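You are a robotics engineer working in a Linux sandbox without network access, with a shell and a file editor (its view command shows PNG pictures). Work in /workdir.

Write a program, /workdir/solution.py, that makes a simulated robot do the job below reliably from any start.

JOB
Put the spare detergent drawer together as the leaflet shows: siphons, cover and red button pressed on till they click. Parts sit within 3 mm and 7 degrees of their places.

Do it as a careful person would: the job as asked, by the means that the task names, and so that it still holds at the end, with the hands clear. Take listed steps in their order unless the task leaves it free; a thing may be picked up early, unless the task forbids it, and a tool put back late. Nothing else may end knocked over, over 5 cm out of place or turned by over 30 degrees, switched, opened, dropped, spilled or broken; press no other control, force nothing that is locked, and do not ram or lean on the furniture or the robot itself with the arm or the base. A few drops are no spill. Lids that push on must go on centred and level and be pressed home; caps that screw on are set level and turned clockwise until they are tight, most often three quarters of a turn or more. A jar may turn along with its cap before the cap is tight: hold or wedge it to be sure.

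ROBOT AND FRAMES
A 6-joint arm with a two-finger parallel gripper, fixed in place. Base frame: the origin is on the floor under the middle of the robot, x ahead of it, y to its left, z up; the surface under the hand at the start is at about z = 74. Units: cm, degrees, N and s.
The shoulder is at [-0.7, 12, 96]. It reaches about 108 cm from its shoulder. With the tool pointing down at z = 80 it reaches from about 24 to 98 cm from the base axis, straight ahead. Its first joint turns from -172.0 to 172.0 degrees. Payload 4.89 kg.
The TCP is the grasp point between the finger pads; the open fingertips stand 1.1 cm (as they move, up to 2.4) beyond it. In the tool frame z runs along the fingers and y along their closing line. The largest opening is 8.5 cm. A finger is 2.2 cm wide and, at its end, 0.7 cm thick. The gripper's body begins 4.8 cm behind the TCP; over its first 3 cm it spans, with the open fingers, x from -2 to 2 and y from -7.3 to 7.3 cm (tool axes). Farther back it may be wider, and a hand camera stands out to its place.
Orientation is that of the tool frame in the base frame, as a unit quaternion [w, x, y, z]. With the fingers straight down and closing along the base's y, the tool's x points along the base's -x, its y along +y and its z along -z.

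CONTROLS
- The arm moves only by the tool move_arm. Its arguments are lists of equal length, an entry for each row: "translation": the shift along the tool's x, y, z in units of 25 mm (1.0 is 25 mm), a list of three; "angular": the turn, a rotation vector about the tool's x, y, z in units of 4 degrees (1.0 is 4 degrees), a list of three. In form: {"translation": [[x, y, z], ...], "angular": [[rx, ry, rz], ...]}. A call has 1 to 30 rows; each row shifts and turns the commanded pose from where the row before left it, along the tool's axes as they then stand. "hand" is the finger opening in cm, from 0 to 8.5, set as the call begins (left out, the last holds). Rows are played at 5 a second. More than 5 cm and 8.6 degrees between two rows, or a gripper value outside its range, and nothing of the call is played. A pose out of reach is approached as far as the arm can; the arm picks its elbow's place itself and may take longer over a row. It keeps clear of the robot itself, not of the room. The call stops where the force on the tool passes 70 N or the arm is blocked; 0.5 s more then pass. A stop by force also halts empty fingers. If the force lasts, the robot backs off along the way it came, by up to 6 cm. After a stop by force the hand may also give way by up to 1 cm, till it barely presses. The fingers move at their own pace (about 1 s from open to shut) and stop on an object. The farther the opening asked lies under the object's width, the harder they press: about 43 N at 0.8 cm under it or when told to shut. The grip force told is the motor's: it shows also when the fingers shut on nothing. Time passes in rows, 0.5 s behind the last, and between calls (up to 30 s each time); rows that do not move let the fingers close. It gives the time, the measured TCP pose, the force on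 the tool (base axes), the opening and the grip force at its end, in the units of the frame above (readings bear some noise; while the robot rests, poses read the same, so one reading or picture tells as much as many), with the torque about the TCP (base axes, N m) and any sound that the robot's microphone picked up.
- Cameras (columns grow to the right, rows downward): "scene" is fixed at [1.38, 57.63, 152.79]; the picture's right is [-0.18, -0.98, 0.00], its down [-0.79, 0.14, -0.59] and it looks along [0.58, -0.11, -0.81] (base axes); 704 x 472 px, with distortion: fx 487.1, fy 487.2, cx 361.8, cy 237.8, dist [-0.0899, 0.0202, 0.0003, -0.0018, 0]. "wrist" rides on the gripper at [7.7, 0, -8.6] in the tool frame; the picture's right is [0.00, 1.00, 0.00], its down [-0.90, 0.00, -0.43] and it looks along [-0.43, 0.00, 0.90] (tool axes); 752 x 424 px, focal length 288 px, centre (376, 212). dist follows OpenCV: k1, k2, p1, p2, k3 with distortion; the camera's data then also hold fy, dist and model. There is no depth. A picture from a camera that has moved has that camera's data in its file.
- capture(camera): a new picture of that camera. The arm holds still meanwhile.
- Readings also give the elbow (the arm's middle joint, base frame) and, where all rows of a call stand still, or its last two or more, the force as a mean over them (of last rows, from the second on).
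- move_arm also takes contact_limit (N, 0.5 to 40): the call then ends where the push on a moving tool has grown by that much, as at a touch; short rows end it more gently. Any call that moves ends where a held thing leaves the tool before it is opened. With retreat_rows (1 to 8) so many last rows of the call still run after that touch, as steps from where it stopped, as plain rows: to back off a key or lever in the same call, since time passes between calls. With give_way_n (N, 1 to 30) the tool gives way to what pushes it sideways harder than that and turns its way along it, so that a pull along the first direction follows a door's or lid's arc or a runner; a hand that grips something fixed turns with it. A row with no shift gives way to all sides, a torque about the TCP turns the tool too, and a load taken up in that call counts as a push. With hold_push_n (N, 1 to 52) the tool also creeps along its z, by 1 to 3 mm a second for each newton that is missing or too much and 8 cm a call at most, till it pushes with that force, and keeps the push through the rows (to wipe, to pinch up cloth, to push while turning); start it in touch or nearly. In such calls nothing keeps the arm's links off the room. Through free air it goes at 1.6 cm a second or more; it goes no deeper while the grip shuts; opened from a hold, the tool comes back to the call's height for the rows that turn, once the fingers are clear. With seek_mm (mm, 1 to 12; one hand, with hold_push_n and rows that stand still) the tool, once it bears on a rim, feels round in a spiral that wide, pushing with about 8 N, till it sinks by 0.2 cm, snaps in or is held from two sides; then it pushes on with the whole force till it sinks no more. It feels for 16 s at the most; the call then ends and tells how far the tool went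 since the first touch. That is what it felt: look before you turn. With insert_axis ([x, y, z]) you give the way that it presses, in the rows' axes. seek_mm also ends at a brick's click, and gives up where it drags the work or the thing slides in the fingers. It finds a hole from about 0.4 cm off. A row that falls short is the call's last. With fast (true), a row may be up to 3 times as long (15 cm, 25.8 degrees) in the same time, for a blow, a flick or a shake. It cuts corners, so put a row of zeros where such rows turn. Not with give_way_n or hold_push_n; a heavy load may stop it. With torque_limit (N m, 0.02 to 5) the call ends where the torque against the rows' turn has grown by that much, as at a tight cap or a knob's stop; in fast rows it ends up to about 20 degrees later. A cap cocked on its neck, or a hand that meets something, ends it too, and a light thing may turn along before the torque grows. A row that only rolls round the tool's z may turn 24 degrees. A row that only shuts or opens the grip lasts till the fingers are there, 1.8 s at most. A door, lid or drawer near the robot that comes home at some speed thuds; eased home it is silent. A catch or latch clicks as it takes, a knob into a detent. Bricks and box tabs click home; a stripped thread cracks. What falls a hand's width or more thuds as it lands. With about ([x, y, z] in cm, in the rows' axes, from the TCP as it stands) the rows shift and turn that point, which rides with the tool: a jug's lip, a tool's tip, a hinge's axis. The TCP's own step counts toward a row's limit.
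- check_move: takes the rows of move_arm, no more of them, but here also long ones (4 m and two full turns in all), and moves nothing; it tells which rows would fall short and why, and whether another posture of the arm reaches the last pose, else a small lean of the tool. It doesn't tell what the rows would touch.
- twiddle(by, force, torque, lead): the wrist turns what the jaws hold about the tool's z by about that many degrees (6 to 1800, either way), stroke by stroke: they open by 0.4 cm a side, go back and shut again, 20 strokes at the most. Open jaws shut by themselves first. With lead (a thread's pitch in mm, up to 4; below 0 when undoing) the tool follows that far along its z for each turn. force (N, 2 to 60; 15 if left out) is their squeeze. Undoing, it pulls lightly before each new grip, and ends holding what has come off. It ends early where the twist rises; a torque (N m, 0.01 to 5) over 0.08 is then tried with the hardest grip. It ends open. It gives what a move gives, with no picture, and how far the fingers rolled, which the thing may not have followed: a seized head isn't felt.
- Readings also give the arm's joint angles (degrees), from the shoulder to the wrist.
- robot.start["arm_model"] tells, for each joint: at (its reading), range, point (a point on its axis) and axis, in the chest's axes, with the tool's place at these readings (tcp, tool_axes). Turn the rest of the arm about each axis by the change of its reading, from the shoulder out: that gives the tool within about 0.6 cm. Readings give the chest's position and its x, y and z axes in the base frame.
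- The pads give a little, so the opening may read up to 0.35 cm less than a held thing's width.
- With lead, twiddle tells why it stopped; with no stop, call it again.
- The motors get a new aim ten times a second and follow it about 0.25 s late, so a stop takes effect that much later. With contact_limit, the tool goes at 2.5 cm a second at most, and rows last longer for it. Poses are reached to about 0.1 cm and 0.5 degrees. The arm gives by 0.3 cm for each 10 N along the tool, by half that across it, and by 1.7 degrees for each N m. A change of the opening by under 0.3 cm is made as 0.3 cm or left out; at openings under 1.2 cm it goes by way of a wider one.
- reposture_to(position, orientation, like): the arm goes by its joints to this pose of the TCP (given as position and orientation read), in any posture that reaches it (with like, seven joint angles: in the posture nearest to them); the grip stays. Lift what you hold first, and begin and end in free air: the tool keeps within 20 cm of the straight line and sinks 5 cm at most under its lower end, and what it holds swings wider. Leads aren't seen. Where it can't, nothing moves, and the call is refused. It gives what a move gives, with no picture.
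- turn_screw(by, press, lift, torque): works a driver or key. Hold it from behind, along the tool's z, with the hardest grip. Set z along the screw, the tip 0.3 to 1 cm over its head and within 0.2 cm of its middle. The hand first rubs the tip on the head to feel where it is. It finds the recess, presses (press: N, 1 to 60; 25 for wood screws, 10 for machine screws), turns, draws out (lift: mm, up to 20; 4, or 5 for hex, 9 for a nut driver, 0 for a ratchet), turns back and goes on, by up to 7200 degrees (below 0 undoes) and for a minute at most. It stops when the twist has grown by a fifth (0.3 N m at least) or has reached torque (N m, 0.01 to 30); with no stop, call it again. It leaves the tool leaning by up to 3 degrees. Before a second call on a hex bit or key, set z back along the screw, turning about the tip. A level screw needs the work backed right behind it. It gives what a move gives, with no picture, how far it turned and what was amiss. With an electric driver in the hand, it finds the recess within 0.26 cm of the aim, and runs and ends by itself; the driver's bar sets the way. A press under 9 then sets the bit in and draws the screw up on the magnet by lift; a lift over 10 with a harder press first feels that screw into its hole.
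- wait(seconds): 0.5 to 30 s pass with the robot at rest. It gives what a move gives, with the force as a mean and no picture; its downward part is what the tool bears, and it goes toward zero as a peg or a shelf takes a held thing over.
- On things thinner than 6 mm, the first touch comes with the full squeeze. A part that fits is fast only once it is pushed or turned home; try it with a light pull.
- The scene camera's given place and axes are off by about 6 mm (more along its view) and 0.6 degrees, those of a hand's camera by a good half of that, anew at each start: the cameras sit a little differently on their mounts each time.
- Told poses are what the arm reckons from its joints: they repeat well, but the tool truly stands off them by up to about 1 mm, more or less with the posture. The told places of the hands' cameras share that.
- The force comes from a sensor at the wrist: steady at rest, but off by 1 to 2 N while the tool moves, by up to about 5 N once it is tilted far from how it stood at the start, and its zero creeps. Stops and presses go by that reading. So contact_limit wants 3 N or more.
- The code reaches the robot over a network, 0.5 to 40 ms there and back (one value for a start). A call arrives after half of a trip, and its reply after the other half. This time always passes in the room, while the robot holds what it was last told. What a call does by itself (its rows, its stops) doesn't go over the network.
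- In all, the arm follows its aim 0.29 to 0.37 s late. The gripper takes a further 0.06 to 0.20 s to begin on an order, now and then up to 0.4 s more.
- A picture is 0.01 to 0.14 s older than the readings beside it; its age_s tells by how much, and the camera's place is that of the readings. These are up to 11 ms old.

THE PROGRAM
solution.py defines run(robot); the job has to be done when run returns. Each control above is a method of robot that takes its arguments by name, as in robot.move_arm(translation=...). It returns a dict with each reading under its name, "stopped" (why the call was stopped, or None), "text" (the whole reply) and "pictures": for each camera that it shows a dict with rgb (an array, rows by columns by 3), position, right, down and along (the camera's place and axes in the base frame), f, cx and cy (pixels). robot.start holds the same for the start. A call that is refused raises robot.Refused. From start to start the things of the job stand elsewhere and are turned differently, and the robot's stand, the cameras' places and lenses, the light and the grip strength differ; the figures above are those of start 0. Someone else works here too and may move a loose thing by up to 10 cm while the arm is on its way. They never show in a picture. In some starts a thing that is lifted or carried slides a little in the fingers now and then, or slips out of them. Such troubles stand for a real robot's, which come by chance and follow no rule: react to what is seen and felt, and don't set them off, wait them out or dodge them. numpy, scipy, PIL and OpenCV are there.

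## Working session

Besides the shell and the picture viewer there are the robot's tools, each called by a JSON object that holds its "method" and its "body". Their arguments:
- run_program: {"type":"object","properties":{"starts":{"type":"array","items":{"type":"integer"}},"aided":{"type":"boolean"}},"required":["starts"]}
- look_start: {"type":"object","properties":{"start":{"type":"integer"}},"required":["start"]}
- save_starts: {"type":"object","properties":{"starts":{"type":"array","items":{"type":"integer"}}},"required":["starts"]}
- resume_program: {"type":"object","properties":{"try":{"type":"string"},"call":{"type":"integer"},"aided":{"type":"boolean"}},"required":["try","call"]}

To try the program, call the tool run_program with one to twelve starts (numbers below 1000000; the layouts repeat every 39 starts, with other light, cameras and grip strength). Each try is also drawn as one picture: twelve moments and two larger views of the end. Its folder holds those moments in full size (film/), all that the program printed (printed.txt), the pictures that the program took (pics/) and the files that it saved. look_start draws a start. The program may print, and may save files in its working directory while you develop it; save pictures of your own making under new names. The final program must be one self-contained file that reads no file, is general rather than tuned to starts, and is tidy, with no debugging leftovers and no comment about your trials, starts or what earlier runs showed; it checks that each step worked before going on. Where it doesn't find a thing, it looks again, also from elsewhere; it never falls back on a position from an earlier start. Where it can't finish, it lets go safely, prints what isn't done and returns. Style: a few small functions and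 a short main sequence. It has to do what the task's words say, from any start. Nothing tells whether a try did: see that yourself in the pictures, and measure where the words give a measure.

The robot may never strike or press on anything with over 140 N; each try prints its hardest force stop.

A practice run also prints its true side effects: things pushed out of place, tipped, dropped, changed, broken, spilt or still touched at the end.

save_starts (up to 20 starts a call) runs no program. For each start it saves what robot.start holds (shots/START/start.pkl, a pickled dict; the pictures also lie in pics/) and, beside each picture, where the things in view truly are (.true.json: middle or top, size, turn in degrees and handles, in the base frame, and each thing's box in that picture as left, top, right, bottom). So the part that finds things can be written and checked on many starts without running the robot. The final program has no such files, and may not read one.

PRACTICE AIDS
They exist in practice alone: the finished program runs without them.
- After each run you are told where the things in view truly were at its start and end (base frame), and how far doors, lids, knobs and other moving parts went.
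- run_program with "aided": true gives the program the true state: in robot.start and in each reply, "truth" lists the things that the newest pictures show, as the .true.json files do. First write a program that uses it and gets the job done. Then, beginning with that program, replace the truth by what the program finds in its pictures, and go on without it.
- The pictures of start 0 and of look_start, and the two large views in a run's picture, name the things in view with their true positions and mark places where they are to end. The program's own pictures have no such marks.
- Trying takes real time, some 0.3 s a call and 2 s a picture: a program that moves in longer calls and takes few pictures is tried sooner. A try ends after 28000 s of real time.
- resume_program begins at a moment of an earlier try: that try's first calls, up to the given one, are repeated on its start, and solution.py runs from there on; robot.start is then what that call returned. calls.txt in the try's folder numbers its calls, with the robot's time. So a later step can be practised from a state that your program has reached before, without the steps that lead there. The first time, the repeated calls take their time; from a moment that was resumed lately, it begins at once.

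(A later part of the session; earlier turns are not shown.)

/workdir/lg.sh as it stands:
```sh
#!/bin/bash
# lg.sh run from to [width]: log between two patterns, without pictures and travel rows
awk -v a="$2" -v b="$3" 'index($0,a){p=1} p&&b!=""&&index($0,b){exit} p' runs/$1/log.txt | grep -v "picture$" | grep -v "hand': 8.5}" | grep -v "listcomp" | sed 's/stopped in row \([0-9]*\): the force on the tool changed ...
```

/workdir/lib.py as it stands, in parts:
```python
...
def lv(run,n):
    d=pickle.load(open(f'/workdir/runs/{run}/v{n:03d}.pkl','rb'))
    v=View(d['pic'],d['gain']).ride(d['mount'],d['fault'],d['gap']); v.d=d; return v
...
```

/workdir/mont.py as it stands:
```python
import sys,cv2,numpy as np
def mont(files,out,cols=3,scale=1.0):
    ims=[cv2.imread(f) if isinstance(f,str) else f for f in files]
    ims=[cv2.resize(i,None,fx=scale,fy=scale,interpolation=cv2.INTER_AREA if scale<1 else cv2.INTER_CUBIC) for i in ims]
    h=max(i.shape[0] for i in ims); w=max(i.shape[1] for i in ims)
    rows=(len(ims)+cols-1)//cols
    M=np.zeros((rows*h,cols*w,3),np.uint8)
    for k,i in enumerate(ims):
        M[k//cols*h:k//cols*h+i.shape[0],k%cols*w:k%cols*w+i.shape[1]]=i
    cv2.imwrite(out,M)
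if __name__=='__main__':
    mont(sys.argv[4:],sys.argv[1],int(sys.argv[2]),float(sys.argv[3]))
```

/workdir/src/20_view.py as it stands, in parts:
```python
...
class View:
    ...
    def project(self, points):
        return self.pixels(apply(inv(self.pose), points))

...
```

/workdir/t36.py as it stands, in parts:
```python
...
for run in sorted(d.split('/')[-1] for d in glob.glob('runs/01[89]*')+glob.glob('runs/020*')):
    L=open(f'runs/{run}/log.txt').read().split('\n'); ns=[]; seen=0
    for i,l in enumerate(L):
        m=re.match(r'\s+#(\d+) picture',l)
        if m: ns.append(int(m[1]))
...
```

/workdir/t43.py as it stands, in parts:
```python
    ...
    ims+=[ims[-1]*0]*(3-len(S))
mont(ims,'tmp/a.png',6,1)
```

{"method": "run_program", "body": {"starts": [0,1,2,3,6,7,8,9,11,14], "aided": true}}

```text
start 0: the program ran to its end; ended at 1151 s after 517 calls; force stops 0; side effects: none; picture: runs/025_start0/film.png
truly, at the start (base frame, cm): teal liquid gate middle [42.5, 71.5, 78.0], turned -45.0 degrees; grey powder grille middle [68.0, 26.9, 78.0], turned -45.0 degrees; yellow gel insert middle [40.7, 64.1, 78.0], turned -138.0 degrees; drawer front panel middle [29.5, 48.6, 77.9], turned -168.0 degrees; blue siphon middle [43.5, 59.0, 77.0], turned -45.0 degrees; green siphon middle [48.6, 32.1, 74.9], turned 5.0 degrees; pale blue siphon cover middle [67.3, 39.7, 76.3], turned 63.0 degrees; red release button middle [81.0, 41.7, 76.3], turned -73.0 degrees; detergent drawer tub middle [56.5, 50.9, 77.4], turned -45.0 degrees; drawer work board middle [54.8, 49.1, 75.1], turned -45.0 degrees; drawer leaflet middle [73.4, 69.2, 87.3], turned -50.0 degrees
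truly, at the end (base frame, cm): teal liquid gate middle [42.5, 71.5, 78.0], turned -45.0 degrees; grey powder grille middle [59.6, 49.2, 78.6], turned -128.0 degrees; yellow gel insert middle [40.7, 64.1, 78.0], turned -138.0 degrees; drawer front panel middle [29.5, 48.6, 77.9], turned -168.0 degrees; blue siphon middle [54.0, 44.1, 77.5], turned -120.0 degrees; green siphon middle [58.3, 48.4, 77.5], turned -14.0 degrees; pale blue siphon cover middle [67.3, 39.7, 76.3], turned 63.0 degrees; red release button middle [81.0, 41.7, 76.3], turned -73.0 degrees; detergent drawer tub middle [56.5, 50.8, 77.4], turned -45.0 degrees; drawer work board middle [54.8, 49.1, 75.1], turned -45.0 degrees; drawer leaflet middle [73.4, 69.2, 87.3], turned -50.0 degrees
RESULT False

start 1: the program ran to its end; ended at 866 s after 373 calls; force stops 0; side effects: none; picture: runs/025_start1/film.png
truly, at the start (base frame, cm): teal liquid gate middle [49.6, 57.3, 78.0], turned -45.0 degrees; grey powder grille middle [75.0, 12.8, 78.0], turned -45.0 degrees; yellow gel insert middle [57.9, 48.3, 78.0], turned 108.0 degrees; drawer front panel middle [37.5, 33.6, 77.3], turned 129.0 degrees; blue siphon middle [48.4, 46.9, 76.0], turned -176.0 degrees; green siphon middle [64.8, 15.7, 76.0], turned 19.0 degrees; pale blue siphon cover middle [69.9, 24.0, 76.3], turned 123.0 degrees; red release button middle [80.8, 20.2, 76.3], turned -162.0 degrees
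truly, at the end (base frame, cm): teal liquid gate middle [49.6, 57.3, 78.0], turned -45.0 degrees; grey powder grille middle [69.1, 38.0, 78.4], turned -45.0 degrees; yellow gel insert middle [57.9, 48.3, 78.0], turned 108.0 degrees; drawer front panel middle [37.5, 33.6, 77.3], turned 129.0 degrees; blue siphon middle [61.1, 30.0, 77.5], turned -173.0 degrees; green siphon middle [65.4, 34.3, 77.5], turned -159.0 degrees; pale blue siphon cover middle [69.9, 24.0, 76.3], turned 123.0 degrees; red release button middle [80.8, 20.2, 76.3], turned -162.0 degrees; detergent drawer tub middle [63.6, 36.7, 77.4], turned -45.0 degrees; drawer work board middle [61.9, 35.0, 75.1], turned -45.0 degrees; drawer leaflet middle [82.5, 52.7, 87.3], turned -40.0 degrees
RESULT True

start 2: the program ran to its end; ended at 431 s after 195 calls; force stops 0; side effects: none; picture: runs/025_start2/film.png
truly, at the start (base frame, cm): teal liquid gate middle [46.0, 68.0, 78.0], turned -45.0 degrees; grey powder grille middle [71.5, 23.4, 78.0], turned -45.0 degrees; yellow gel insert middle [54.4, 63.8, 78.0], turned 114.0 degrees; drawer front panel middle [28.3, 47.8, 75.2], turned 148.0 degrees; blue siphon middle [46.3, 62.8, 76.0], turned 15.0 degrees; green siphon middle [50.2, 36.3, 76.0], turned 38.0 degrees; pale blue siphon cover middle [73.2, 37.1, 76.3], turned -45.0 degrees; red release button middle [92.3, 31.2, 75.0], turned -118.0 degrees; detergent drawer tub middle [60.1, 47.3, 77.4], turned -45.0 degrees; drawer work board middle [58.3, 45.6, 75.1], turned -45.0 degrees
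truly, at the end (base frame, cm): teal liquid gate middle [46.0, 68.0, 78.0], turned -45.0 degrees; grey powder grille middle [65.6, 48.7, 78.5], turned -45.0 degrees; yellow gel insert middle [54.5, 63.8, 78.0], turned 114.0 degrees; drawer front panel middle [28.3, 47.8, 75.2], turned 148.0 degrees; blue siphon middle [57.6, 40.6, 77.5], turned 74.0 degrees; green siphon middle [61.9, 44.9, 77.5], turned 162.0 degrees; pale blue siphon cover middle [73.2, 37.1, 76.3], turned -45.0 degrees; red release button middle [92.3, 31.2, 75.0], turned -118.0 degrees; detergent drawer tub middle [60.1, 47.3, 77.4], turned -45.0 degrees; drawer work board middle [58.3, 45.6, 75.1], turned -45.0 degrees; drawer leaflet middle [74.9, 66.2, 87.3], turned -44.0 degrees
RESULT True

start 3: the program ran to its end; ended at 1218 s after 547 calls; force stops 0; side effects: none; picture: runs/025_start3/film.png
truly, at the start (base frame, cm): teal liquid gate middle [56.6, 57.4, 78.0], turned -45.0 degrees; grey powder grille middle [82.1, 12.8, 78.0], turned -45.0 degrees; yellow gel insert middle [64.8, 51.4, 78.0], turned 82.0 degrees; drawer front panel middle [43.1, 36.1, 78.0], turned 87.0 degrees; blue siphon middle [62.7, 43.5, 76.0], turned -77.0 degrees; green siphon middle [76.4, 14.9, 76.0], turned -56.0 degrees; pale blue siphon cover middle [83.8, 26.5, 76.3], turned -45.0 degrees; red release button middle [87.0, 15.4, 76.3], turned 49.0 degrees
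truly, at the end (base frame, cm): teal liquid gate middle [56.6, 57.4, 78.0], turned -45.0 degrees; grey powder grille middle [73.2, 35.3, 79.5], turned -47.0 degrees; yellow gel insert middle [64.8, 51.4, 78.0], turned 82.0 degrees; drawer front panel middle [43.1, 36.1, 78.0], turned 87.0 degrees; blue siphon middle [68.1, 30.0, 77.5], turned -60.0 degrees; green siphon middle [72.4, 34.3, 77.5], turned -165.0 degrees; pale blue siphon cover middle [83.8, 26.6, 76.3], turned -45.0 degrees; red release button middle [87.0, 15.4, 76.3], turned 49.0 degrees; detergent drawer tub middle [70.6, 36.7, 77.4], turned -45.0 degrees; drawer work board middle [68.9, 35.0, 75.1], turned -45.0 degrees
RESULT False

start 6: the program ran to its end; ended at 1226 s after 502 calls; force stops 0; side effects: none; picture: runs/025_start6/film.png
truly, at the start (base frame, cm): teal liquid gate middle [53.1, 75.0, 78.0], turned -45.0 degrees; grey powder grille middle [78.5, 30.5, 78.0], turned -45.0 degrees; yellow gel insert middle [60.6, 71.3, 78.0], turned 5.0 degrees; drawer front panel middle [50.8, 54.2, 78.4], turned -138.0 degrees; blue siphon middle [50.8, 61.9, 76.0], turned 146.0 degrees; green siphon middle [67.0, 25.1, 74.9], turned 77.0 degrees; pale blue siphon cover middle [80.2, 44.2, 76.3], turned -45.0 degrees; red release button middle [87.3, 41.8, 76.3], turned 51.0 degrees
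truly, at the end (base frame, cm): teal liquid gate middle [53.1, 75.0, 78.0], turned -45.0 degrees; grey powder grille middle [72.1, 55.1, 79.7], turned -80.0 degrees; yellow gel insert middle [60.6, 71.3, 78.0], turned 5.0 degrees; drawer front panel middle [50.8, 54.2, 78.4], turned -138.0 degrees; pale blue siphon cover middle [80.2, 44.2, 76.3], turned -45.0 degrees; red release button middle [87.3, 41.8, 76.3], turned 51.0 degrees; detergent drawer tub middle [67.1, 54.4, 77.4], turned -45.0 degrees; drawer work board middle [65.4, 52.7, 75.1], turned -45.0 degrees; drawer leaflet middle [83.9, 73.4, 87.3], turned -46.0 degrees
RESULT False

start 7: the program ran to its end; ended at 418 s after 186 calls; force stops 0; side effects: none; picture: runs/025_start7/film.png
truly, at the start (base frame, cm): teal liquid gate middle [56.6, 71.5, 78.0], turned -45.0 degrees; grey powder grille middle [82.1, 26.9, 78.0], turned -45.0 degrees; yellow gel insert middle [65.6, 65.1, 78.0], turned -2.0 degrees; drawer front panel middle [38.2, 52.9, 75.8], turned -25.0 degrees; blue siphon middle [56.1, 58.4, 76.0], turned -180.0 degrees; green siphon middle [65.4, 36.8, 76.0], turned 105.0 degrees; pale blue siphon cover middle [86.8, 44.1, 76.3], turned -150.0 degrees; red release button middle [75.9, 34.2, 76.3], turned -99.0 degrees
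truly, at the end (base frame, cm): teal liquid gate middle [56.6, 71.5, 78.0], turned -45.0 degrees; grey powder grille middle [76.2, 52.1, 78.4], turned -45.0 degrees; yellow gel insert middle [65.6, 65.1, 78.0], turned -1.0 degrees; drawer front panel middle [38.1, 52.9, 75.8], turned -25.0 degrees; blue siphon middle [68.1, 44.1, 77.5], turned 144.0 degrees; green siphon middle [72.4, 48.4, 77.5], turned 30.0 degrees; pale blue siphon cover middle [86.8, 44.1, 76.3], turned -150.0 degrees; red release button middle [75.9, 34.2, 76.3], turned -99.0 degrees; detergent drawer tub middle [70.6, 50.9, 77.4], turned -45.0 degrees; drawer work board middle [68.9, 49.1, 75.1], turned -45.0 degrees; drawer leaflet middle [87.3, 70.5, 87.3], turned -43.0 degrees
RESULT True

start 8: the program ran to its end; ended at 691 s after 296 calls; force stops 0; side effects: none; picture: runs/025_start8/film.png
truly, at the start (base frame, cm): teal liquid gate middle [49.6, 64.4, 78.0], turned -45.0 degrees; grey powder grille middle [75.0, 19.9, 78.0], turned -45.0 degrees; yellow gel insert middle [48.4, 57.3, 78.0], turned 133.0 degrees; drawer front panel middle [36.6, 41.1, 75.2], turned 148.0 degrees; blue siphon middle [52.9, 52.6, 76.0], turned -76.0 degrees; green siphon middle [62.2, 18.4, 74.9], turned -8.0 degrees; pale blue siphon cover middle [79.8, 31.7, 76.3], turned -9.0 degrees; red release button middle [91.6, 29.8, 76.3], turned 157.0 degrees; detergent drawer tub middle [63.6, 43.8, 77.4], turned -45.0 degrees; drawer work board middle [61.9, 42.1, 75.1], turned -45.0 degrees
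truly, at the end (base frame, cm): teal liquid gate middle [49.6, 64.4, 78.0], turned -45.0 degrees; grey powder grille middle [69.1, 45.2, 78.4], turned -45.0 degrees; yellow gel insert middle [48.4, 57.3, 78.0], turned 133.0 degrees; drawer front panel middle [36.6, 41.1, 75.2], turned 148.0 degrees; blue siphon middle [61.1, 37.1, 77.5], turned 50.0 degrees; green siphon middle [65.4, 41.4, 77.5], turned 113.0 degrees; pale blue siphon cover middle [79.8, 31.7, 76.3], turned -9.0 degrees; red release button middle [91.6, 29.8, 76.3], turned 157.0 degrees; detergent drawer tub middle [63.6, 43.8, 77.4], turned -45.0 degrees; drawer work board middle [61.9, 42.1, 75.1], turned -45.0 degrees; drawer leaflet middle [80.0, 62.4, 87.3], turned -44.0 degrees
RESULT True

start 9: the program ran to its end; ended at 410 s after 187 calls; force stops 0; side effects: none; picture: runs/025_start9/film.png
truly, at the start (base frame, cm): teal liquid gate middle [49.6, 71.5, 78.0], turned -45.0 degrees; grey powder grille middle [75.0, 26.9, 78.0], turned -45.0 degrees; yellow gel insert middle [55.7, 62.1, 78.0], turned -87.0 degrees; drawer front panel middle [38.5, 47.5, 75.9], turned -6.0 degrees; blue siphon middle [47.5, 58.4, 76.0], turned 145.0 degrees; green siphon middle [68.1, 29.7, 76.0], turned -135.0 degrees; pale blue siphon cover middle [76.7, 40.7, 76.3], turned -45.0 degrees; red release button middle [82.4, 36.6, 76.3], turned -179.0 degrees
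truly, at the end (base frame, cm): teal liquid gate middle [49.6, 71.5, 78.0], turned -45.0 degrees; grey powder grille middle [69.1, 52.1, 78.4], turned -45.0 degrees; yellow gel insert middle [55.7, 62.1, 78.0], turned -87.0 degrees; drawer front panel middle [38.5, 47.5, 75.9], turned -6.0 degrees; blue siphon middle [61.1, 44.1, 77.5], turned 135.0 degrees; green siphon middle [65.4, 48.4, 77.5], turned 165.0 degrees; pale blue siphon cover middle [76.7, 40.7, 76.3], turned -45.0 degrees; red release button middle [82.5, 36.6, 76.3], turned -179.0 degrees; detergent drawer tub middle [63.6, 50.8, 77.4], turned -45.0 degrees; drawer work board middle [61.9, 49.1, 75.1], turned -45.0 degrees; drawer leaflet middle [75.5, 73.5, 87.3], turned -50.0 degrees
RESULT True

start 11: the program ran to its end; ended at 463 s after 209 calls; force stops 0; side effects: none; picture: runs/025_start11/film.png
truly, at the start (base frame, cm): teal liquid gate middle [49.6, 64.4, 78.0], turned -45.0 degrees; grey powder grille middle [75.0, 19.9, 78.0], turned -45.0 degrees; yellow gel insert middle [49.9, 52.5, 78.0], turned -174.0 degrees; drawer front panel middle [42.0, 50.5, 78.4], turned -45.0 degrees; blue siphon middle [53.8, 72.8, 74.9], turned 115.0 degrees; green siphon middle [66.1, 14.5, 74.9], turned -155.0 degrees; pale blue siphon cover middle [75.3, 36.0, 76.3], turned 130.0 degrees; red release button middle [88.0, 34.2, 76.3], turned 36.0 degrees
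truly, at the end (base frame, cm): teal liquid gate middle [49.6, 64.4, 78.0], turned -45.0 degrees; grey powder grille middle [69.2, 45.1, 78.4], turned -45.0 degrees; yellow gel insert middle [49.9, 52.5, 78.0], turned -174.0 degrees; drawer front panel middle [42.0, 50.5, 78.4], turned -45.0 degrees; blue siphon middle [61.1, 37.0, 77.5], turned -14.0 degrees; green siphon middle [65.4, 41.3, 77.5], turned -106.0 degrees; pale blue siphon cover middle [75.3, 36.0, 76.3], turned 130.0 degrees; red release button middle [88.0, 34.2, 76.3], turned 36.0 degrees; detergent drawer tub middle [63.6, 43.7, 77.4], turned -45.0 degrees; drawer leaflet middle [78.8, 62.4, 87.3], turned -46.0 degrees; drawer work board middle [61.9, 42.1, 75.1], turned -45.0 degrees
RESULT True

start 14: the program ran to its end; ended at 1129 s after 482 calls; force stops 0; side effects: none; picture: runs/025_start14/film.png
truly, at the start (base frame, cm): teal liquid gate middle [56.6, 57.3, 78.0], turned -45.0 degrees; grey powder grille middle [82.1, 12.8, 78.0], turned -45.0 degrees; yellow gel insert middle [64.1, 53.2, 78.0], turned -31.0 degrees; drawer front panel middle [44.8, 31.2, 75.3], turned 167.0 degrees; blue siphon middle [55.8, 48.0, 76.0], turned -143.0 degrees; green siphon middle [56.1, 22.1, 74.9], turned -89.0 degrees; pale blue siphon cover middle [89.3, 24.4, 76.3], turned -58.0 degrees; red release button middle [74.3, 21.7, 76.3], turned -126.0 degrees
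truly, at the end (base frame, cm): teal liquid gate middle [56.6, 57.3, 78.0], turned -45.0 degrees; grey powder grille middle [72.8, 34.2, 80.2], turned 60.0 degrees; yellow gel insert middle [64.1, 53.2, 78.0], turned -31.0 degrees; drawer front panel middle [44.8, 31.2, 75.3], turned 167.0 degrees; blue siphon middle [68.1, 30.0, 77.5], turned 65.0 degrees; green siphon middle [72.4, 34.3, 77.5], turned 162.0 degrees; pale blue siphon cover middle [89.3, 24.4, 76.3], turned -58.0 degrees; red release button middle [74.3, 21.7, 76.3], turned -126.0 degrees; detergent drawer tub middle [70.6, 36.7, 77.4], turned -45.0 degrees; drawer work board middle [68.9, 35.0, 75.1], turned -45.0 degrees
RESULT False
```

```bash
cd /workdir && python sm.py 025 | sed 's/setup.*grey@/grey@/' | cut -c1-330; cat > t45.py <<'EOF'
from lib import *
import re
ims=[]
for run in sorted(d.split('/')[-1] for d in glob.glob(f'runs/{sys.argv[1]}*')):
    L=open(f'runs/{run}/log.txt').read(); L=L[L.index('DROPPED'):]; ns=[int(x) for x in re.findall(r'#(\d+) picture',L)]
    for n in ns[:2]:
        v=lv(run,n); t=v.d['truth'][sys.argv[2]]; c=v.project(np.array(t['centre'])); im=cv2.getRectSubPix(np.clip(v.rgb[...,::-1]*300,0,255).astype(np.uint8),(240,240),tuple(map(float,c)))
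        cv2.putText(im,run[4:],(2,14),0,0.5,(0,255,255)); ims.append(im)
mont(ims,'tmp/a.png',8,1)
EOF
python t45.py 025 "grey powder grille"
```

```text
025_start0 grey@123:[196 grey grille is not to be see]...[517 dev limit]... end 517
025_start1 grey@160:[233 grey grille is not to be see][313 grey grille is not to be see]KI end 373
025_start11 grey@160:KdKI end 209
025_start14 grey@141:[202 grey grille is not to be see]...[482 dev limit]... end 482
025_start2 grey@140:KdKI end 195
025_start3 grey@160:[227 grey grille is not to be see]...[547 dev limit]... end 547
025_start6 grey@162:[212 grey grille is not to be see]...[502 dev limit]... end 502
025_start7 grey@136:KdKI end 186
025_start8 grey@163:[242 grey grille is not to be see]KI end 296
025_start9 grey@137:KdKI end 187
```

View /workdir/tmp/a.png

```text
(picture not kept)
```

```bash
cd /workdir && for s in 0 3 6 14; do echo == $s; ./lg.sh 025_start$s DROPPED "TROUBLE" 130 | grep -v "^   #" | grep -v "fit\[" | head -16; done
```

```text
== 0
DROPPED
INSTALL grey grille
  locate grey grille 0.18 [-0.47  2.29  1.04] tilt 82.3 yaw 180 vs truth [-2.7   2.83 -2.45] tilt 90
  locate grey grille 0.16 [-0.67  0.39  2.63] tilt 87.3 yaw -15 vs truth [-4.18  1.62 -0.87] tilt 90
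  locate grey grille 0.20 [ 3.2  -5.54  2.39] tilt 85.1 yaw -1 vs truth [-5.63 -5.31 -1.1 ] tilt 90
  locate grey grille 0.24 [-0.64  1.9   0.96] tilt 77.3 yaw 171 vs truth [-3.09  2.67 -2.54] tilt 90
  locate grey grille 0.19 [-0.19  0.61  2.44] tilt 43.4 yaw 156 vs truth [-3.69  1.44 -1.05] tilt 90
  locate grey grille 0.00 None
  locate grey grille 0.00 None
  locate grey grille 0.14 [ 0.92  2.63 -0.66] tilt 75.2 yaw -128 vs truth [-1.48  2.08 -4.16] tilt 90
  locate grey grille 0.22 [1.94 0.59 2.2 ] tilt 66.4 yaw -94 vs truth [-2.19 -0.08 -1.29] tilt 90
  locate grey grille 0.14 [ 2.38 -1.04  2.2 ] tilt 81.9 yaw -83 vs truth [-3.04 -1.55 -1.29] tilt 90
  locate grey grille 0.00 None
  locate grey grille 0.00 None
  locate grey grille 0.18 [2.63 0.93 0.61] tilt 92.2 yaw 82 vs truth [-1.47 -0.33 -2.89] tilt 90
  locate grey grille 0.19 [1.8  0.85 1.97] tilt 71.8 yaw -99 vs truth [-2.11  0.2  -1.53] tilt 90
== 3
DROPPED
INSTALL grey grille
  locate grey grille 0.26 [2.04 1.56 3.56] tilt 12.0 yaw -153 vs truth [-0.9   0.14 -0.9 ] tilt 61
  locate grey grille 0.20 [ 2.86 -5.44  2.54] tilt 85.6 yaw 175 vs truth [-5.3  -5.37 -1.91] tilt 61
  locate grey grille 0.19 [0.55 1.14 2.1 ] tilt 16.4 yaw 28 vs truth [-2.25  0.9  -2.36] tilt 61
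  locate grey grille 0.39 [2.82 1.8  4.76] tilt 19.1 yaw -152 vs truth [-0.18 -0.24  0.31] tilt 61
  locate grey grille 0.10 [ 1.85 -1.03  2.58] tilt 131.7 yaw 90 vs truth [-2.88 -1.55 -1.88] tilt 61
  locate grey grille 0.22 [2.76 0.58 3.99] tilt 93.6 yaw 92 vs truth [-1.1  -1.05 -0.47] tilt 61
  locate grey grille 0.33 [2.08 3.04 1.37] tilt 84.3 yaw -90 vs truth [ 0.17  1.16 -3.08] tilt 61
  locate grey grille 0.26 [ 1.91 -4.4   0.79] tilt 78.1 yaw -89 vs truth [-5.23 -3.96 -3.66] tilt 61
  locate grey grille 0.22 [1.62 0.9  3.04] tilt 80.0 yaw -87 vs truth [-1.67 -0.02 -1.42] tilt 61
  locate grey grille 0.25 [2.   1.24 2.52] tilt 126.1 yaw 89 vs truth [-1.16 -0.06 -1.94] tilt 61
  locate grey grille 0.00 None
  locate grey grille 0.00 None
  locate grey grille 0.24 [2.83 2.78 2.46] tilt 89.8 yaw -91 vs truth [ 0.51  0.44 -2.  ] tilt 61
  locate grey grille 0.35 [3.04 0.8  4.44] tilt 94.4 yaw -0 vs truth [-0.74 -1.11 -0.01] tilt 61
== 6
DROPPED
INSTALL grey grille
  locate grey grille 0.13 [1.32 6.94 3.83] tilt 83.3 yaw -88 vs truth [-0.06  2.48 -0.8 ] tilt 69
  locate grey grille 0.40 [2.9  4.78 3.27] tilt 167.1 yaw -177 vs truth [-0.47 -0.16 -1.36] tilt 69
  locate grey grille 0.07 [ -5.49 -16.15   2.9 ] tilt 90.1 yaw -150 vs truth [-21.19  -9.07  -1.72] tilt 69
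  locate grey grille 0.40 [ 2.76 -5.38  4.78] tilt 93.2 yaw 2 vs truth [-7.75 -7.27  0.16] tilt 69
  locate grey grille 0.33 [2.84 4.32 4.2 ] tilt 64.5 yaw 25 vs truth [-0.84 -0.46 -0.42] tilt 69
  locate grey grille 0.22 [2.33 4.81 5.16] tilt 98.5 yaw -123 vs truth [-0.85  0.25  0.53] tilt 69
  locate grey grille 0.07 [ -5.64 -22.66   2.16] tilt 98.2 yaw 59 vs truth [-25.89 -13.57  -2.46] tilt 69
  locate grey grille 0.09 [ -7.77 -23.45   1.7 ] tilt 13.2 yaw 112 vs truth [-27.96 -12.62  -2.92] tilt 69
  locate grey grille 0.05 [ -5.7  -21.98   2.23] tilt 89.5 yaw 32 vs truth [-25.46 -13.05  -2.39] tilt 69
  locate grey grille 0.18 [2.39 4.77 5.84] tilt 76.1 yaw 95 vs truth [-0.84  0.19  1.21] tilt 69
  locate grey grille 0.00 None
  locate grey grille 0.00 None
  locate grey grille 0.36 [ 1.17 -5.85  1.08] tilt 69.4 yaw -180 vs truth [-9.2  -6.47 -3.54] tilt 69
  locate grey grille 0.20 [2.56 5.27 1.47] tilt 83.7 yaw 96 vs truth [-0.36  0.42 -3.16] tilt 69
== 14
DROPPED
INSTALL grey grille
  locate grey grille 0.34 [2.8  0.81 4.54] tilt 84.5 yaw 82 vs truth [-0.47  0.21 -0.56] tilt 112
  locate grey grille 0.53 [2.67 0.74 4.61] tilt 88.2 yaw 90 vs truth [-0.61  0.25 -0.49] tilt 112
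  locate grey grille 0.47 [2.64 0.74 4.63] tilt 84.9 yaw 90 vs truth [-0.63  0.27 -0.47] tilt 112
  locate grey grille 0.37 [2.94 0.72 4.15] tilt 80.1 yaw 92 vs truth [-0.44  0.04 -0.95] tilt 112
  locate grey grille 0.32 [2.63 0.74 4.69] tilt 88.4 yaw 89 vs truth [-0.64  0.28 -0.4 ] tilt 112
  locate grey grille 0.25 [2.12 1.07 2.54] tilt 68.6 yaw -111 vs truth [-0.77  0.88 -2.56] tilt 112
  locate grey grille 0.26 [2.19 1.22 2.85] tilt 69.4 yaw -93 vs truth [-0.61  0.93 -2.25] tilt 112
  locate grey grille 0.12 [ 2.07 -2.99  1.96] tilt 75.8 yaw -90 vs truth [-3.68 -1.95 -3.14] tilt 112
  locate grey grille 0.24 [2.81 0.43 3.7 ] tilt 103.2 yaw 94 vs truth [-0.73 -0.06 -1.39] tilt 112
  locate grey grille 0.00 None
  locate grey grille 0.00 None
  locate grey grille 0.28 [2.81 1.11 3.39] tilt 84.9 yaw 90 vs truth [-0.25  0.41 -1.71] tilt 112
  locate grey grille 0.24 [2.45 1.01 2.28] tilt 79.6 yaw -91 vs truth [-0.57  0.6  -2.81] tilt 112
  locate grey grille 0.28 [4.2  0.65 3.59] tilt 74.5 yaw 74 vs truth [ 0.4 -0.9 -1.5] tilt 112
```

```bash
cd /workdir && ls && ls src tmp | head -100 && md5sum solution.py tmp/solution_022.py && diff -r src tmp/src_022 | head -200
```

```text
__pycache__
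build.py
dev.py
e1.py
e2.py
e3.py
e4.py
ed.py
ex.py
geofit.py
inject.py
lg.sh
lib.py
main_x.py
mont.py
ov.py
pics
runs
shots
sm.py
solution.py
src
start0
t1.py
t10.py
t11.py
t12.py
t13.py
t14.py
t15.py
t16.py
t17.py
t18.py
t19.py
t2.py
t20.py
t21.py
t22.py
t23.py
t24.py
t25.py
t26.py
t27.py
t28.py
t29.py
t3.py
t30.py
t31.py
t32.py
t33.py
t34.py
t35.py
t36.py
t37.py
t38.py
t39.py
t4.py
t40.py
t41.py
t42.py
t43.py
t44.py
t45.py
t5.py
t6.py
t7.py
t8.py
t9.py
tmp
tr.py
unused.py
x1.py
x2.py
x3.py
x4.py
x5.py
src:
10_geom.py
15_models.py
20_view.py
22_fit.py
24_parts.py
26_find.py
30_arm.py
40_plan.py
50_work.py
60_skills.py
90_main.py

tmp:
B.pkl
a.png
b.png
c.png
cal.pkl
cal15.pkl
cal15b.pkl
cal2.pkl
e1.py
e2.py
e3.py
e4.py
e5.py
e6.py
o.txt
o0.txt
r1.txt
s1.txt
s2.txt
solution_022.py
src_018
src_020
src_021
src_022
src_v1
t30.pkl
t41_0.pkl
t41_1.pkl
cdf2cbad3b8a9dbcbb3f8d6c91bc3f98  solution.py
f53baa4a5d16ba170409761e3067f37f  tmp/solution_022.py
diff -r src/20_view.py tmp/src_022/20_view.py
46d45
<         """The pixels that a posed shape covers, with a small margin."""
50c49
<         return cv2.dilate(mask, np.ones((7, 7), np.uint8))
---
>         return mask
77,84d75
< 
<     def bluer(self, region):
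<         """How plainly each pixel of a region is bluer than most of that region, from 0 to 1; elsewhere 1."""
<         red, _, blue = cv2.split(cv2.GaussianBlur(self.rgb, (0, 0), 1.5) + 0.01)
<         tint, like = np.log(blue / red)[region], np.ones_like(red)
<         if region.any():
<             like[region] = np.clip((tint - np.median(tint) - 0.02) / 0.03, 0, 1)
<         return like
diff -r src/24_parts.py tmp/src_022/24_parts.py
72,81d71
< def grille_marks(pose, views):
<     """Positive where the slots run from the grille's tab to its foot."""
<     score = 0.0
<     for twin in (UPRIGHT, turn(Z, 180)):
<         for shade, _ in face_shades(pose, views, twin @ shift(0, -0.15, 2.3) @ ON_FACE, (2.4, 1.2)):
<             along, across = (np.abs(np.diff(shade, axis=axis)).mean() for axis in (0, 1))
<             score += (across - along) / (across + along + 0.02)
<     return 0.25 * score / len(views)
< 
< 
102c92
< def slide(name, shape, tone, x, y, marks=None):
---
> def slide(name, shape, tone, x, y):
111c101
<                 awkward=on_edge, stands=False, marks=marks)
---
>                 awkward=on_edge, stands=False)
116c106
< GREY_GRILLE = slide("grey grille", GRILLE, "plastic", 3.045, 6.122, grille_marks)
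---
> GREY_GRILLE = slide("grey grille", GRILLE, "plastic", 3.045, 6.122)
diff -r src/26_find.py tmp/src_022/26_find.py
31,42c31,38
<         """How much each pixel looks like the part, and the pixels in which that can stand for nothing else."""
<         tone, mask, alike = view.tone(part.tone), view.clear.copy(), []
<         if part.shape is SIPHON:
<             alike = [(PIPE_MARKS, self.tub)]
<         elif part.tone == "plastic":
<             alike = [(p.shape, pose) for p, pose in self.poses.items() if p is not part]
<             alike += [(TUB, self.tub)] if part is FRONT_PANEL else []
<         for shape, pose in alike:
<             mask &= 1 - view.silhouette(shape, pose)
<         if part is GREY_GRILLE:
<             tone = tone * view.bluer(view.silhouette(TUB, self.tub) * view.clear > 0)
<         return tone * mask, mask.astype(np.float32)
---
>         """The pixels in which the part's tone can stand for nothing else."""
>         mask = view.clear.copy()
>         if part.tone in ("plastic", "green", "blue"):
>             alike = [(TUB, self.tub)] if part.tone == "plastic" else [(PIPE_MARKS, self.tub)]
>             alike += [(p.shape, pose) for p, pose in self.poses.items() if p is not part and part.tone == "plastic"]
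>             for shape, pose in alike:
>                 mask &= 1 - cv2.dilate(view.silhouette(shape, pose), np.ones((7, 7), np.uint8))
>         return mask.astype(np.float32)
48c44,46
<         found, seen = sum(np.array([view.plan(image, points) for image in self.telling(view, part)]) for view in views)
---
>         masks = [self.telling(view, part) for view in views]
>         seen = sum(view.plan(mask, points) for view, mask in zip(views, masks))
>         found = sum(view.plan(view.tone(part.tone) * mask, points) for view, mask in zip(views, masks))
62,63c60,61
<         sights = [Sight(view, *self.telling(view, part), place, 1.3 * part.radius + 2, self.solids(but=part))
<                   for view in views]
---
>         sights = [Sight(view, view.tone(part.tone), self.telling(view, part), place, 1.3 * part.radius + 2,
>                         self.solids(but=part)) for view in views]
70c68
<         room = min(self.headroom(part.shape, pose), TUB.distance(apply(inv(self.tub) @ pose, part.shape.skin)).min())
---
>         room = self.headroom(part.shape, pose)
74,75c72
<         """The part's best pose near a place, and its merit. hints are poses worth a try; with anyhow
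<         the part is taken to lean on something."""
---
>         """The part's best pose near a place, and its merit. hints are poses worth a try."""
82c79
<         for guess in sorted(guesses, key=lambda pose: -overlap(part, pose, sights))[:120 if anyhow else 30]:
---
>         for guess in sorted(guesses, key=lambda pose: -overlap(part, pose, sights))[:30]:
84c81
<             if fresh and len(distinct) < (20 if anyhow else 2 * len(part.rests)):
---
>             if fresh and len(distinct) < (8 if anyhow else 2 * len(part.rests)):
89c86
<         return likeliest(part, tried, views)
---
>         return max(tried, key=lambda t: t[1] + part.marks(t[0], views) - 0.04 * (t[0][2, 2] < -0.7))
160,165d156
< 
< 
< def likeliest(part, found, views):
<     """Of poses with their merits, the one that the part's marks also speak for."""
<     return max((f for f in found if f[0] is not None), default=(None, 0.0),
<                key=lambda f: f[1] + part.marks(f[0], views) - 0.04 * (f[0][2, 2] < -0.7))
diff -r src/50_work.py tmp/src_022/50_work.py
134c134
<         if merit < SURE + 0.1 * again:
---
>         if merit < SURE + 0.1 and again:
137c137
<             pose, merit = likeliest(part, [(pose, merit), (askew, its_merit - 0.04)], views)
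---
>             pose, merit = max((pose, merit), (askew, its_merit - 0.06), key=lambda found: found[1])
```

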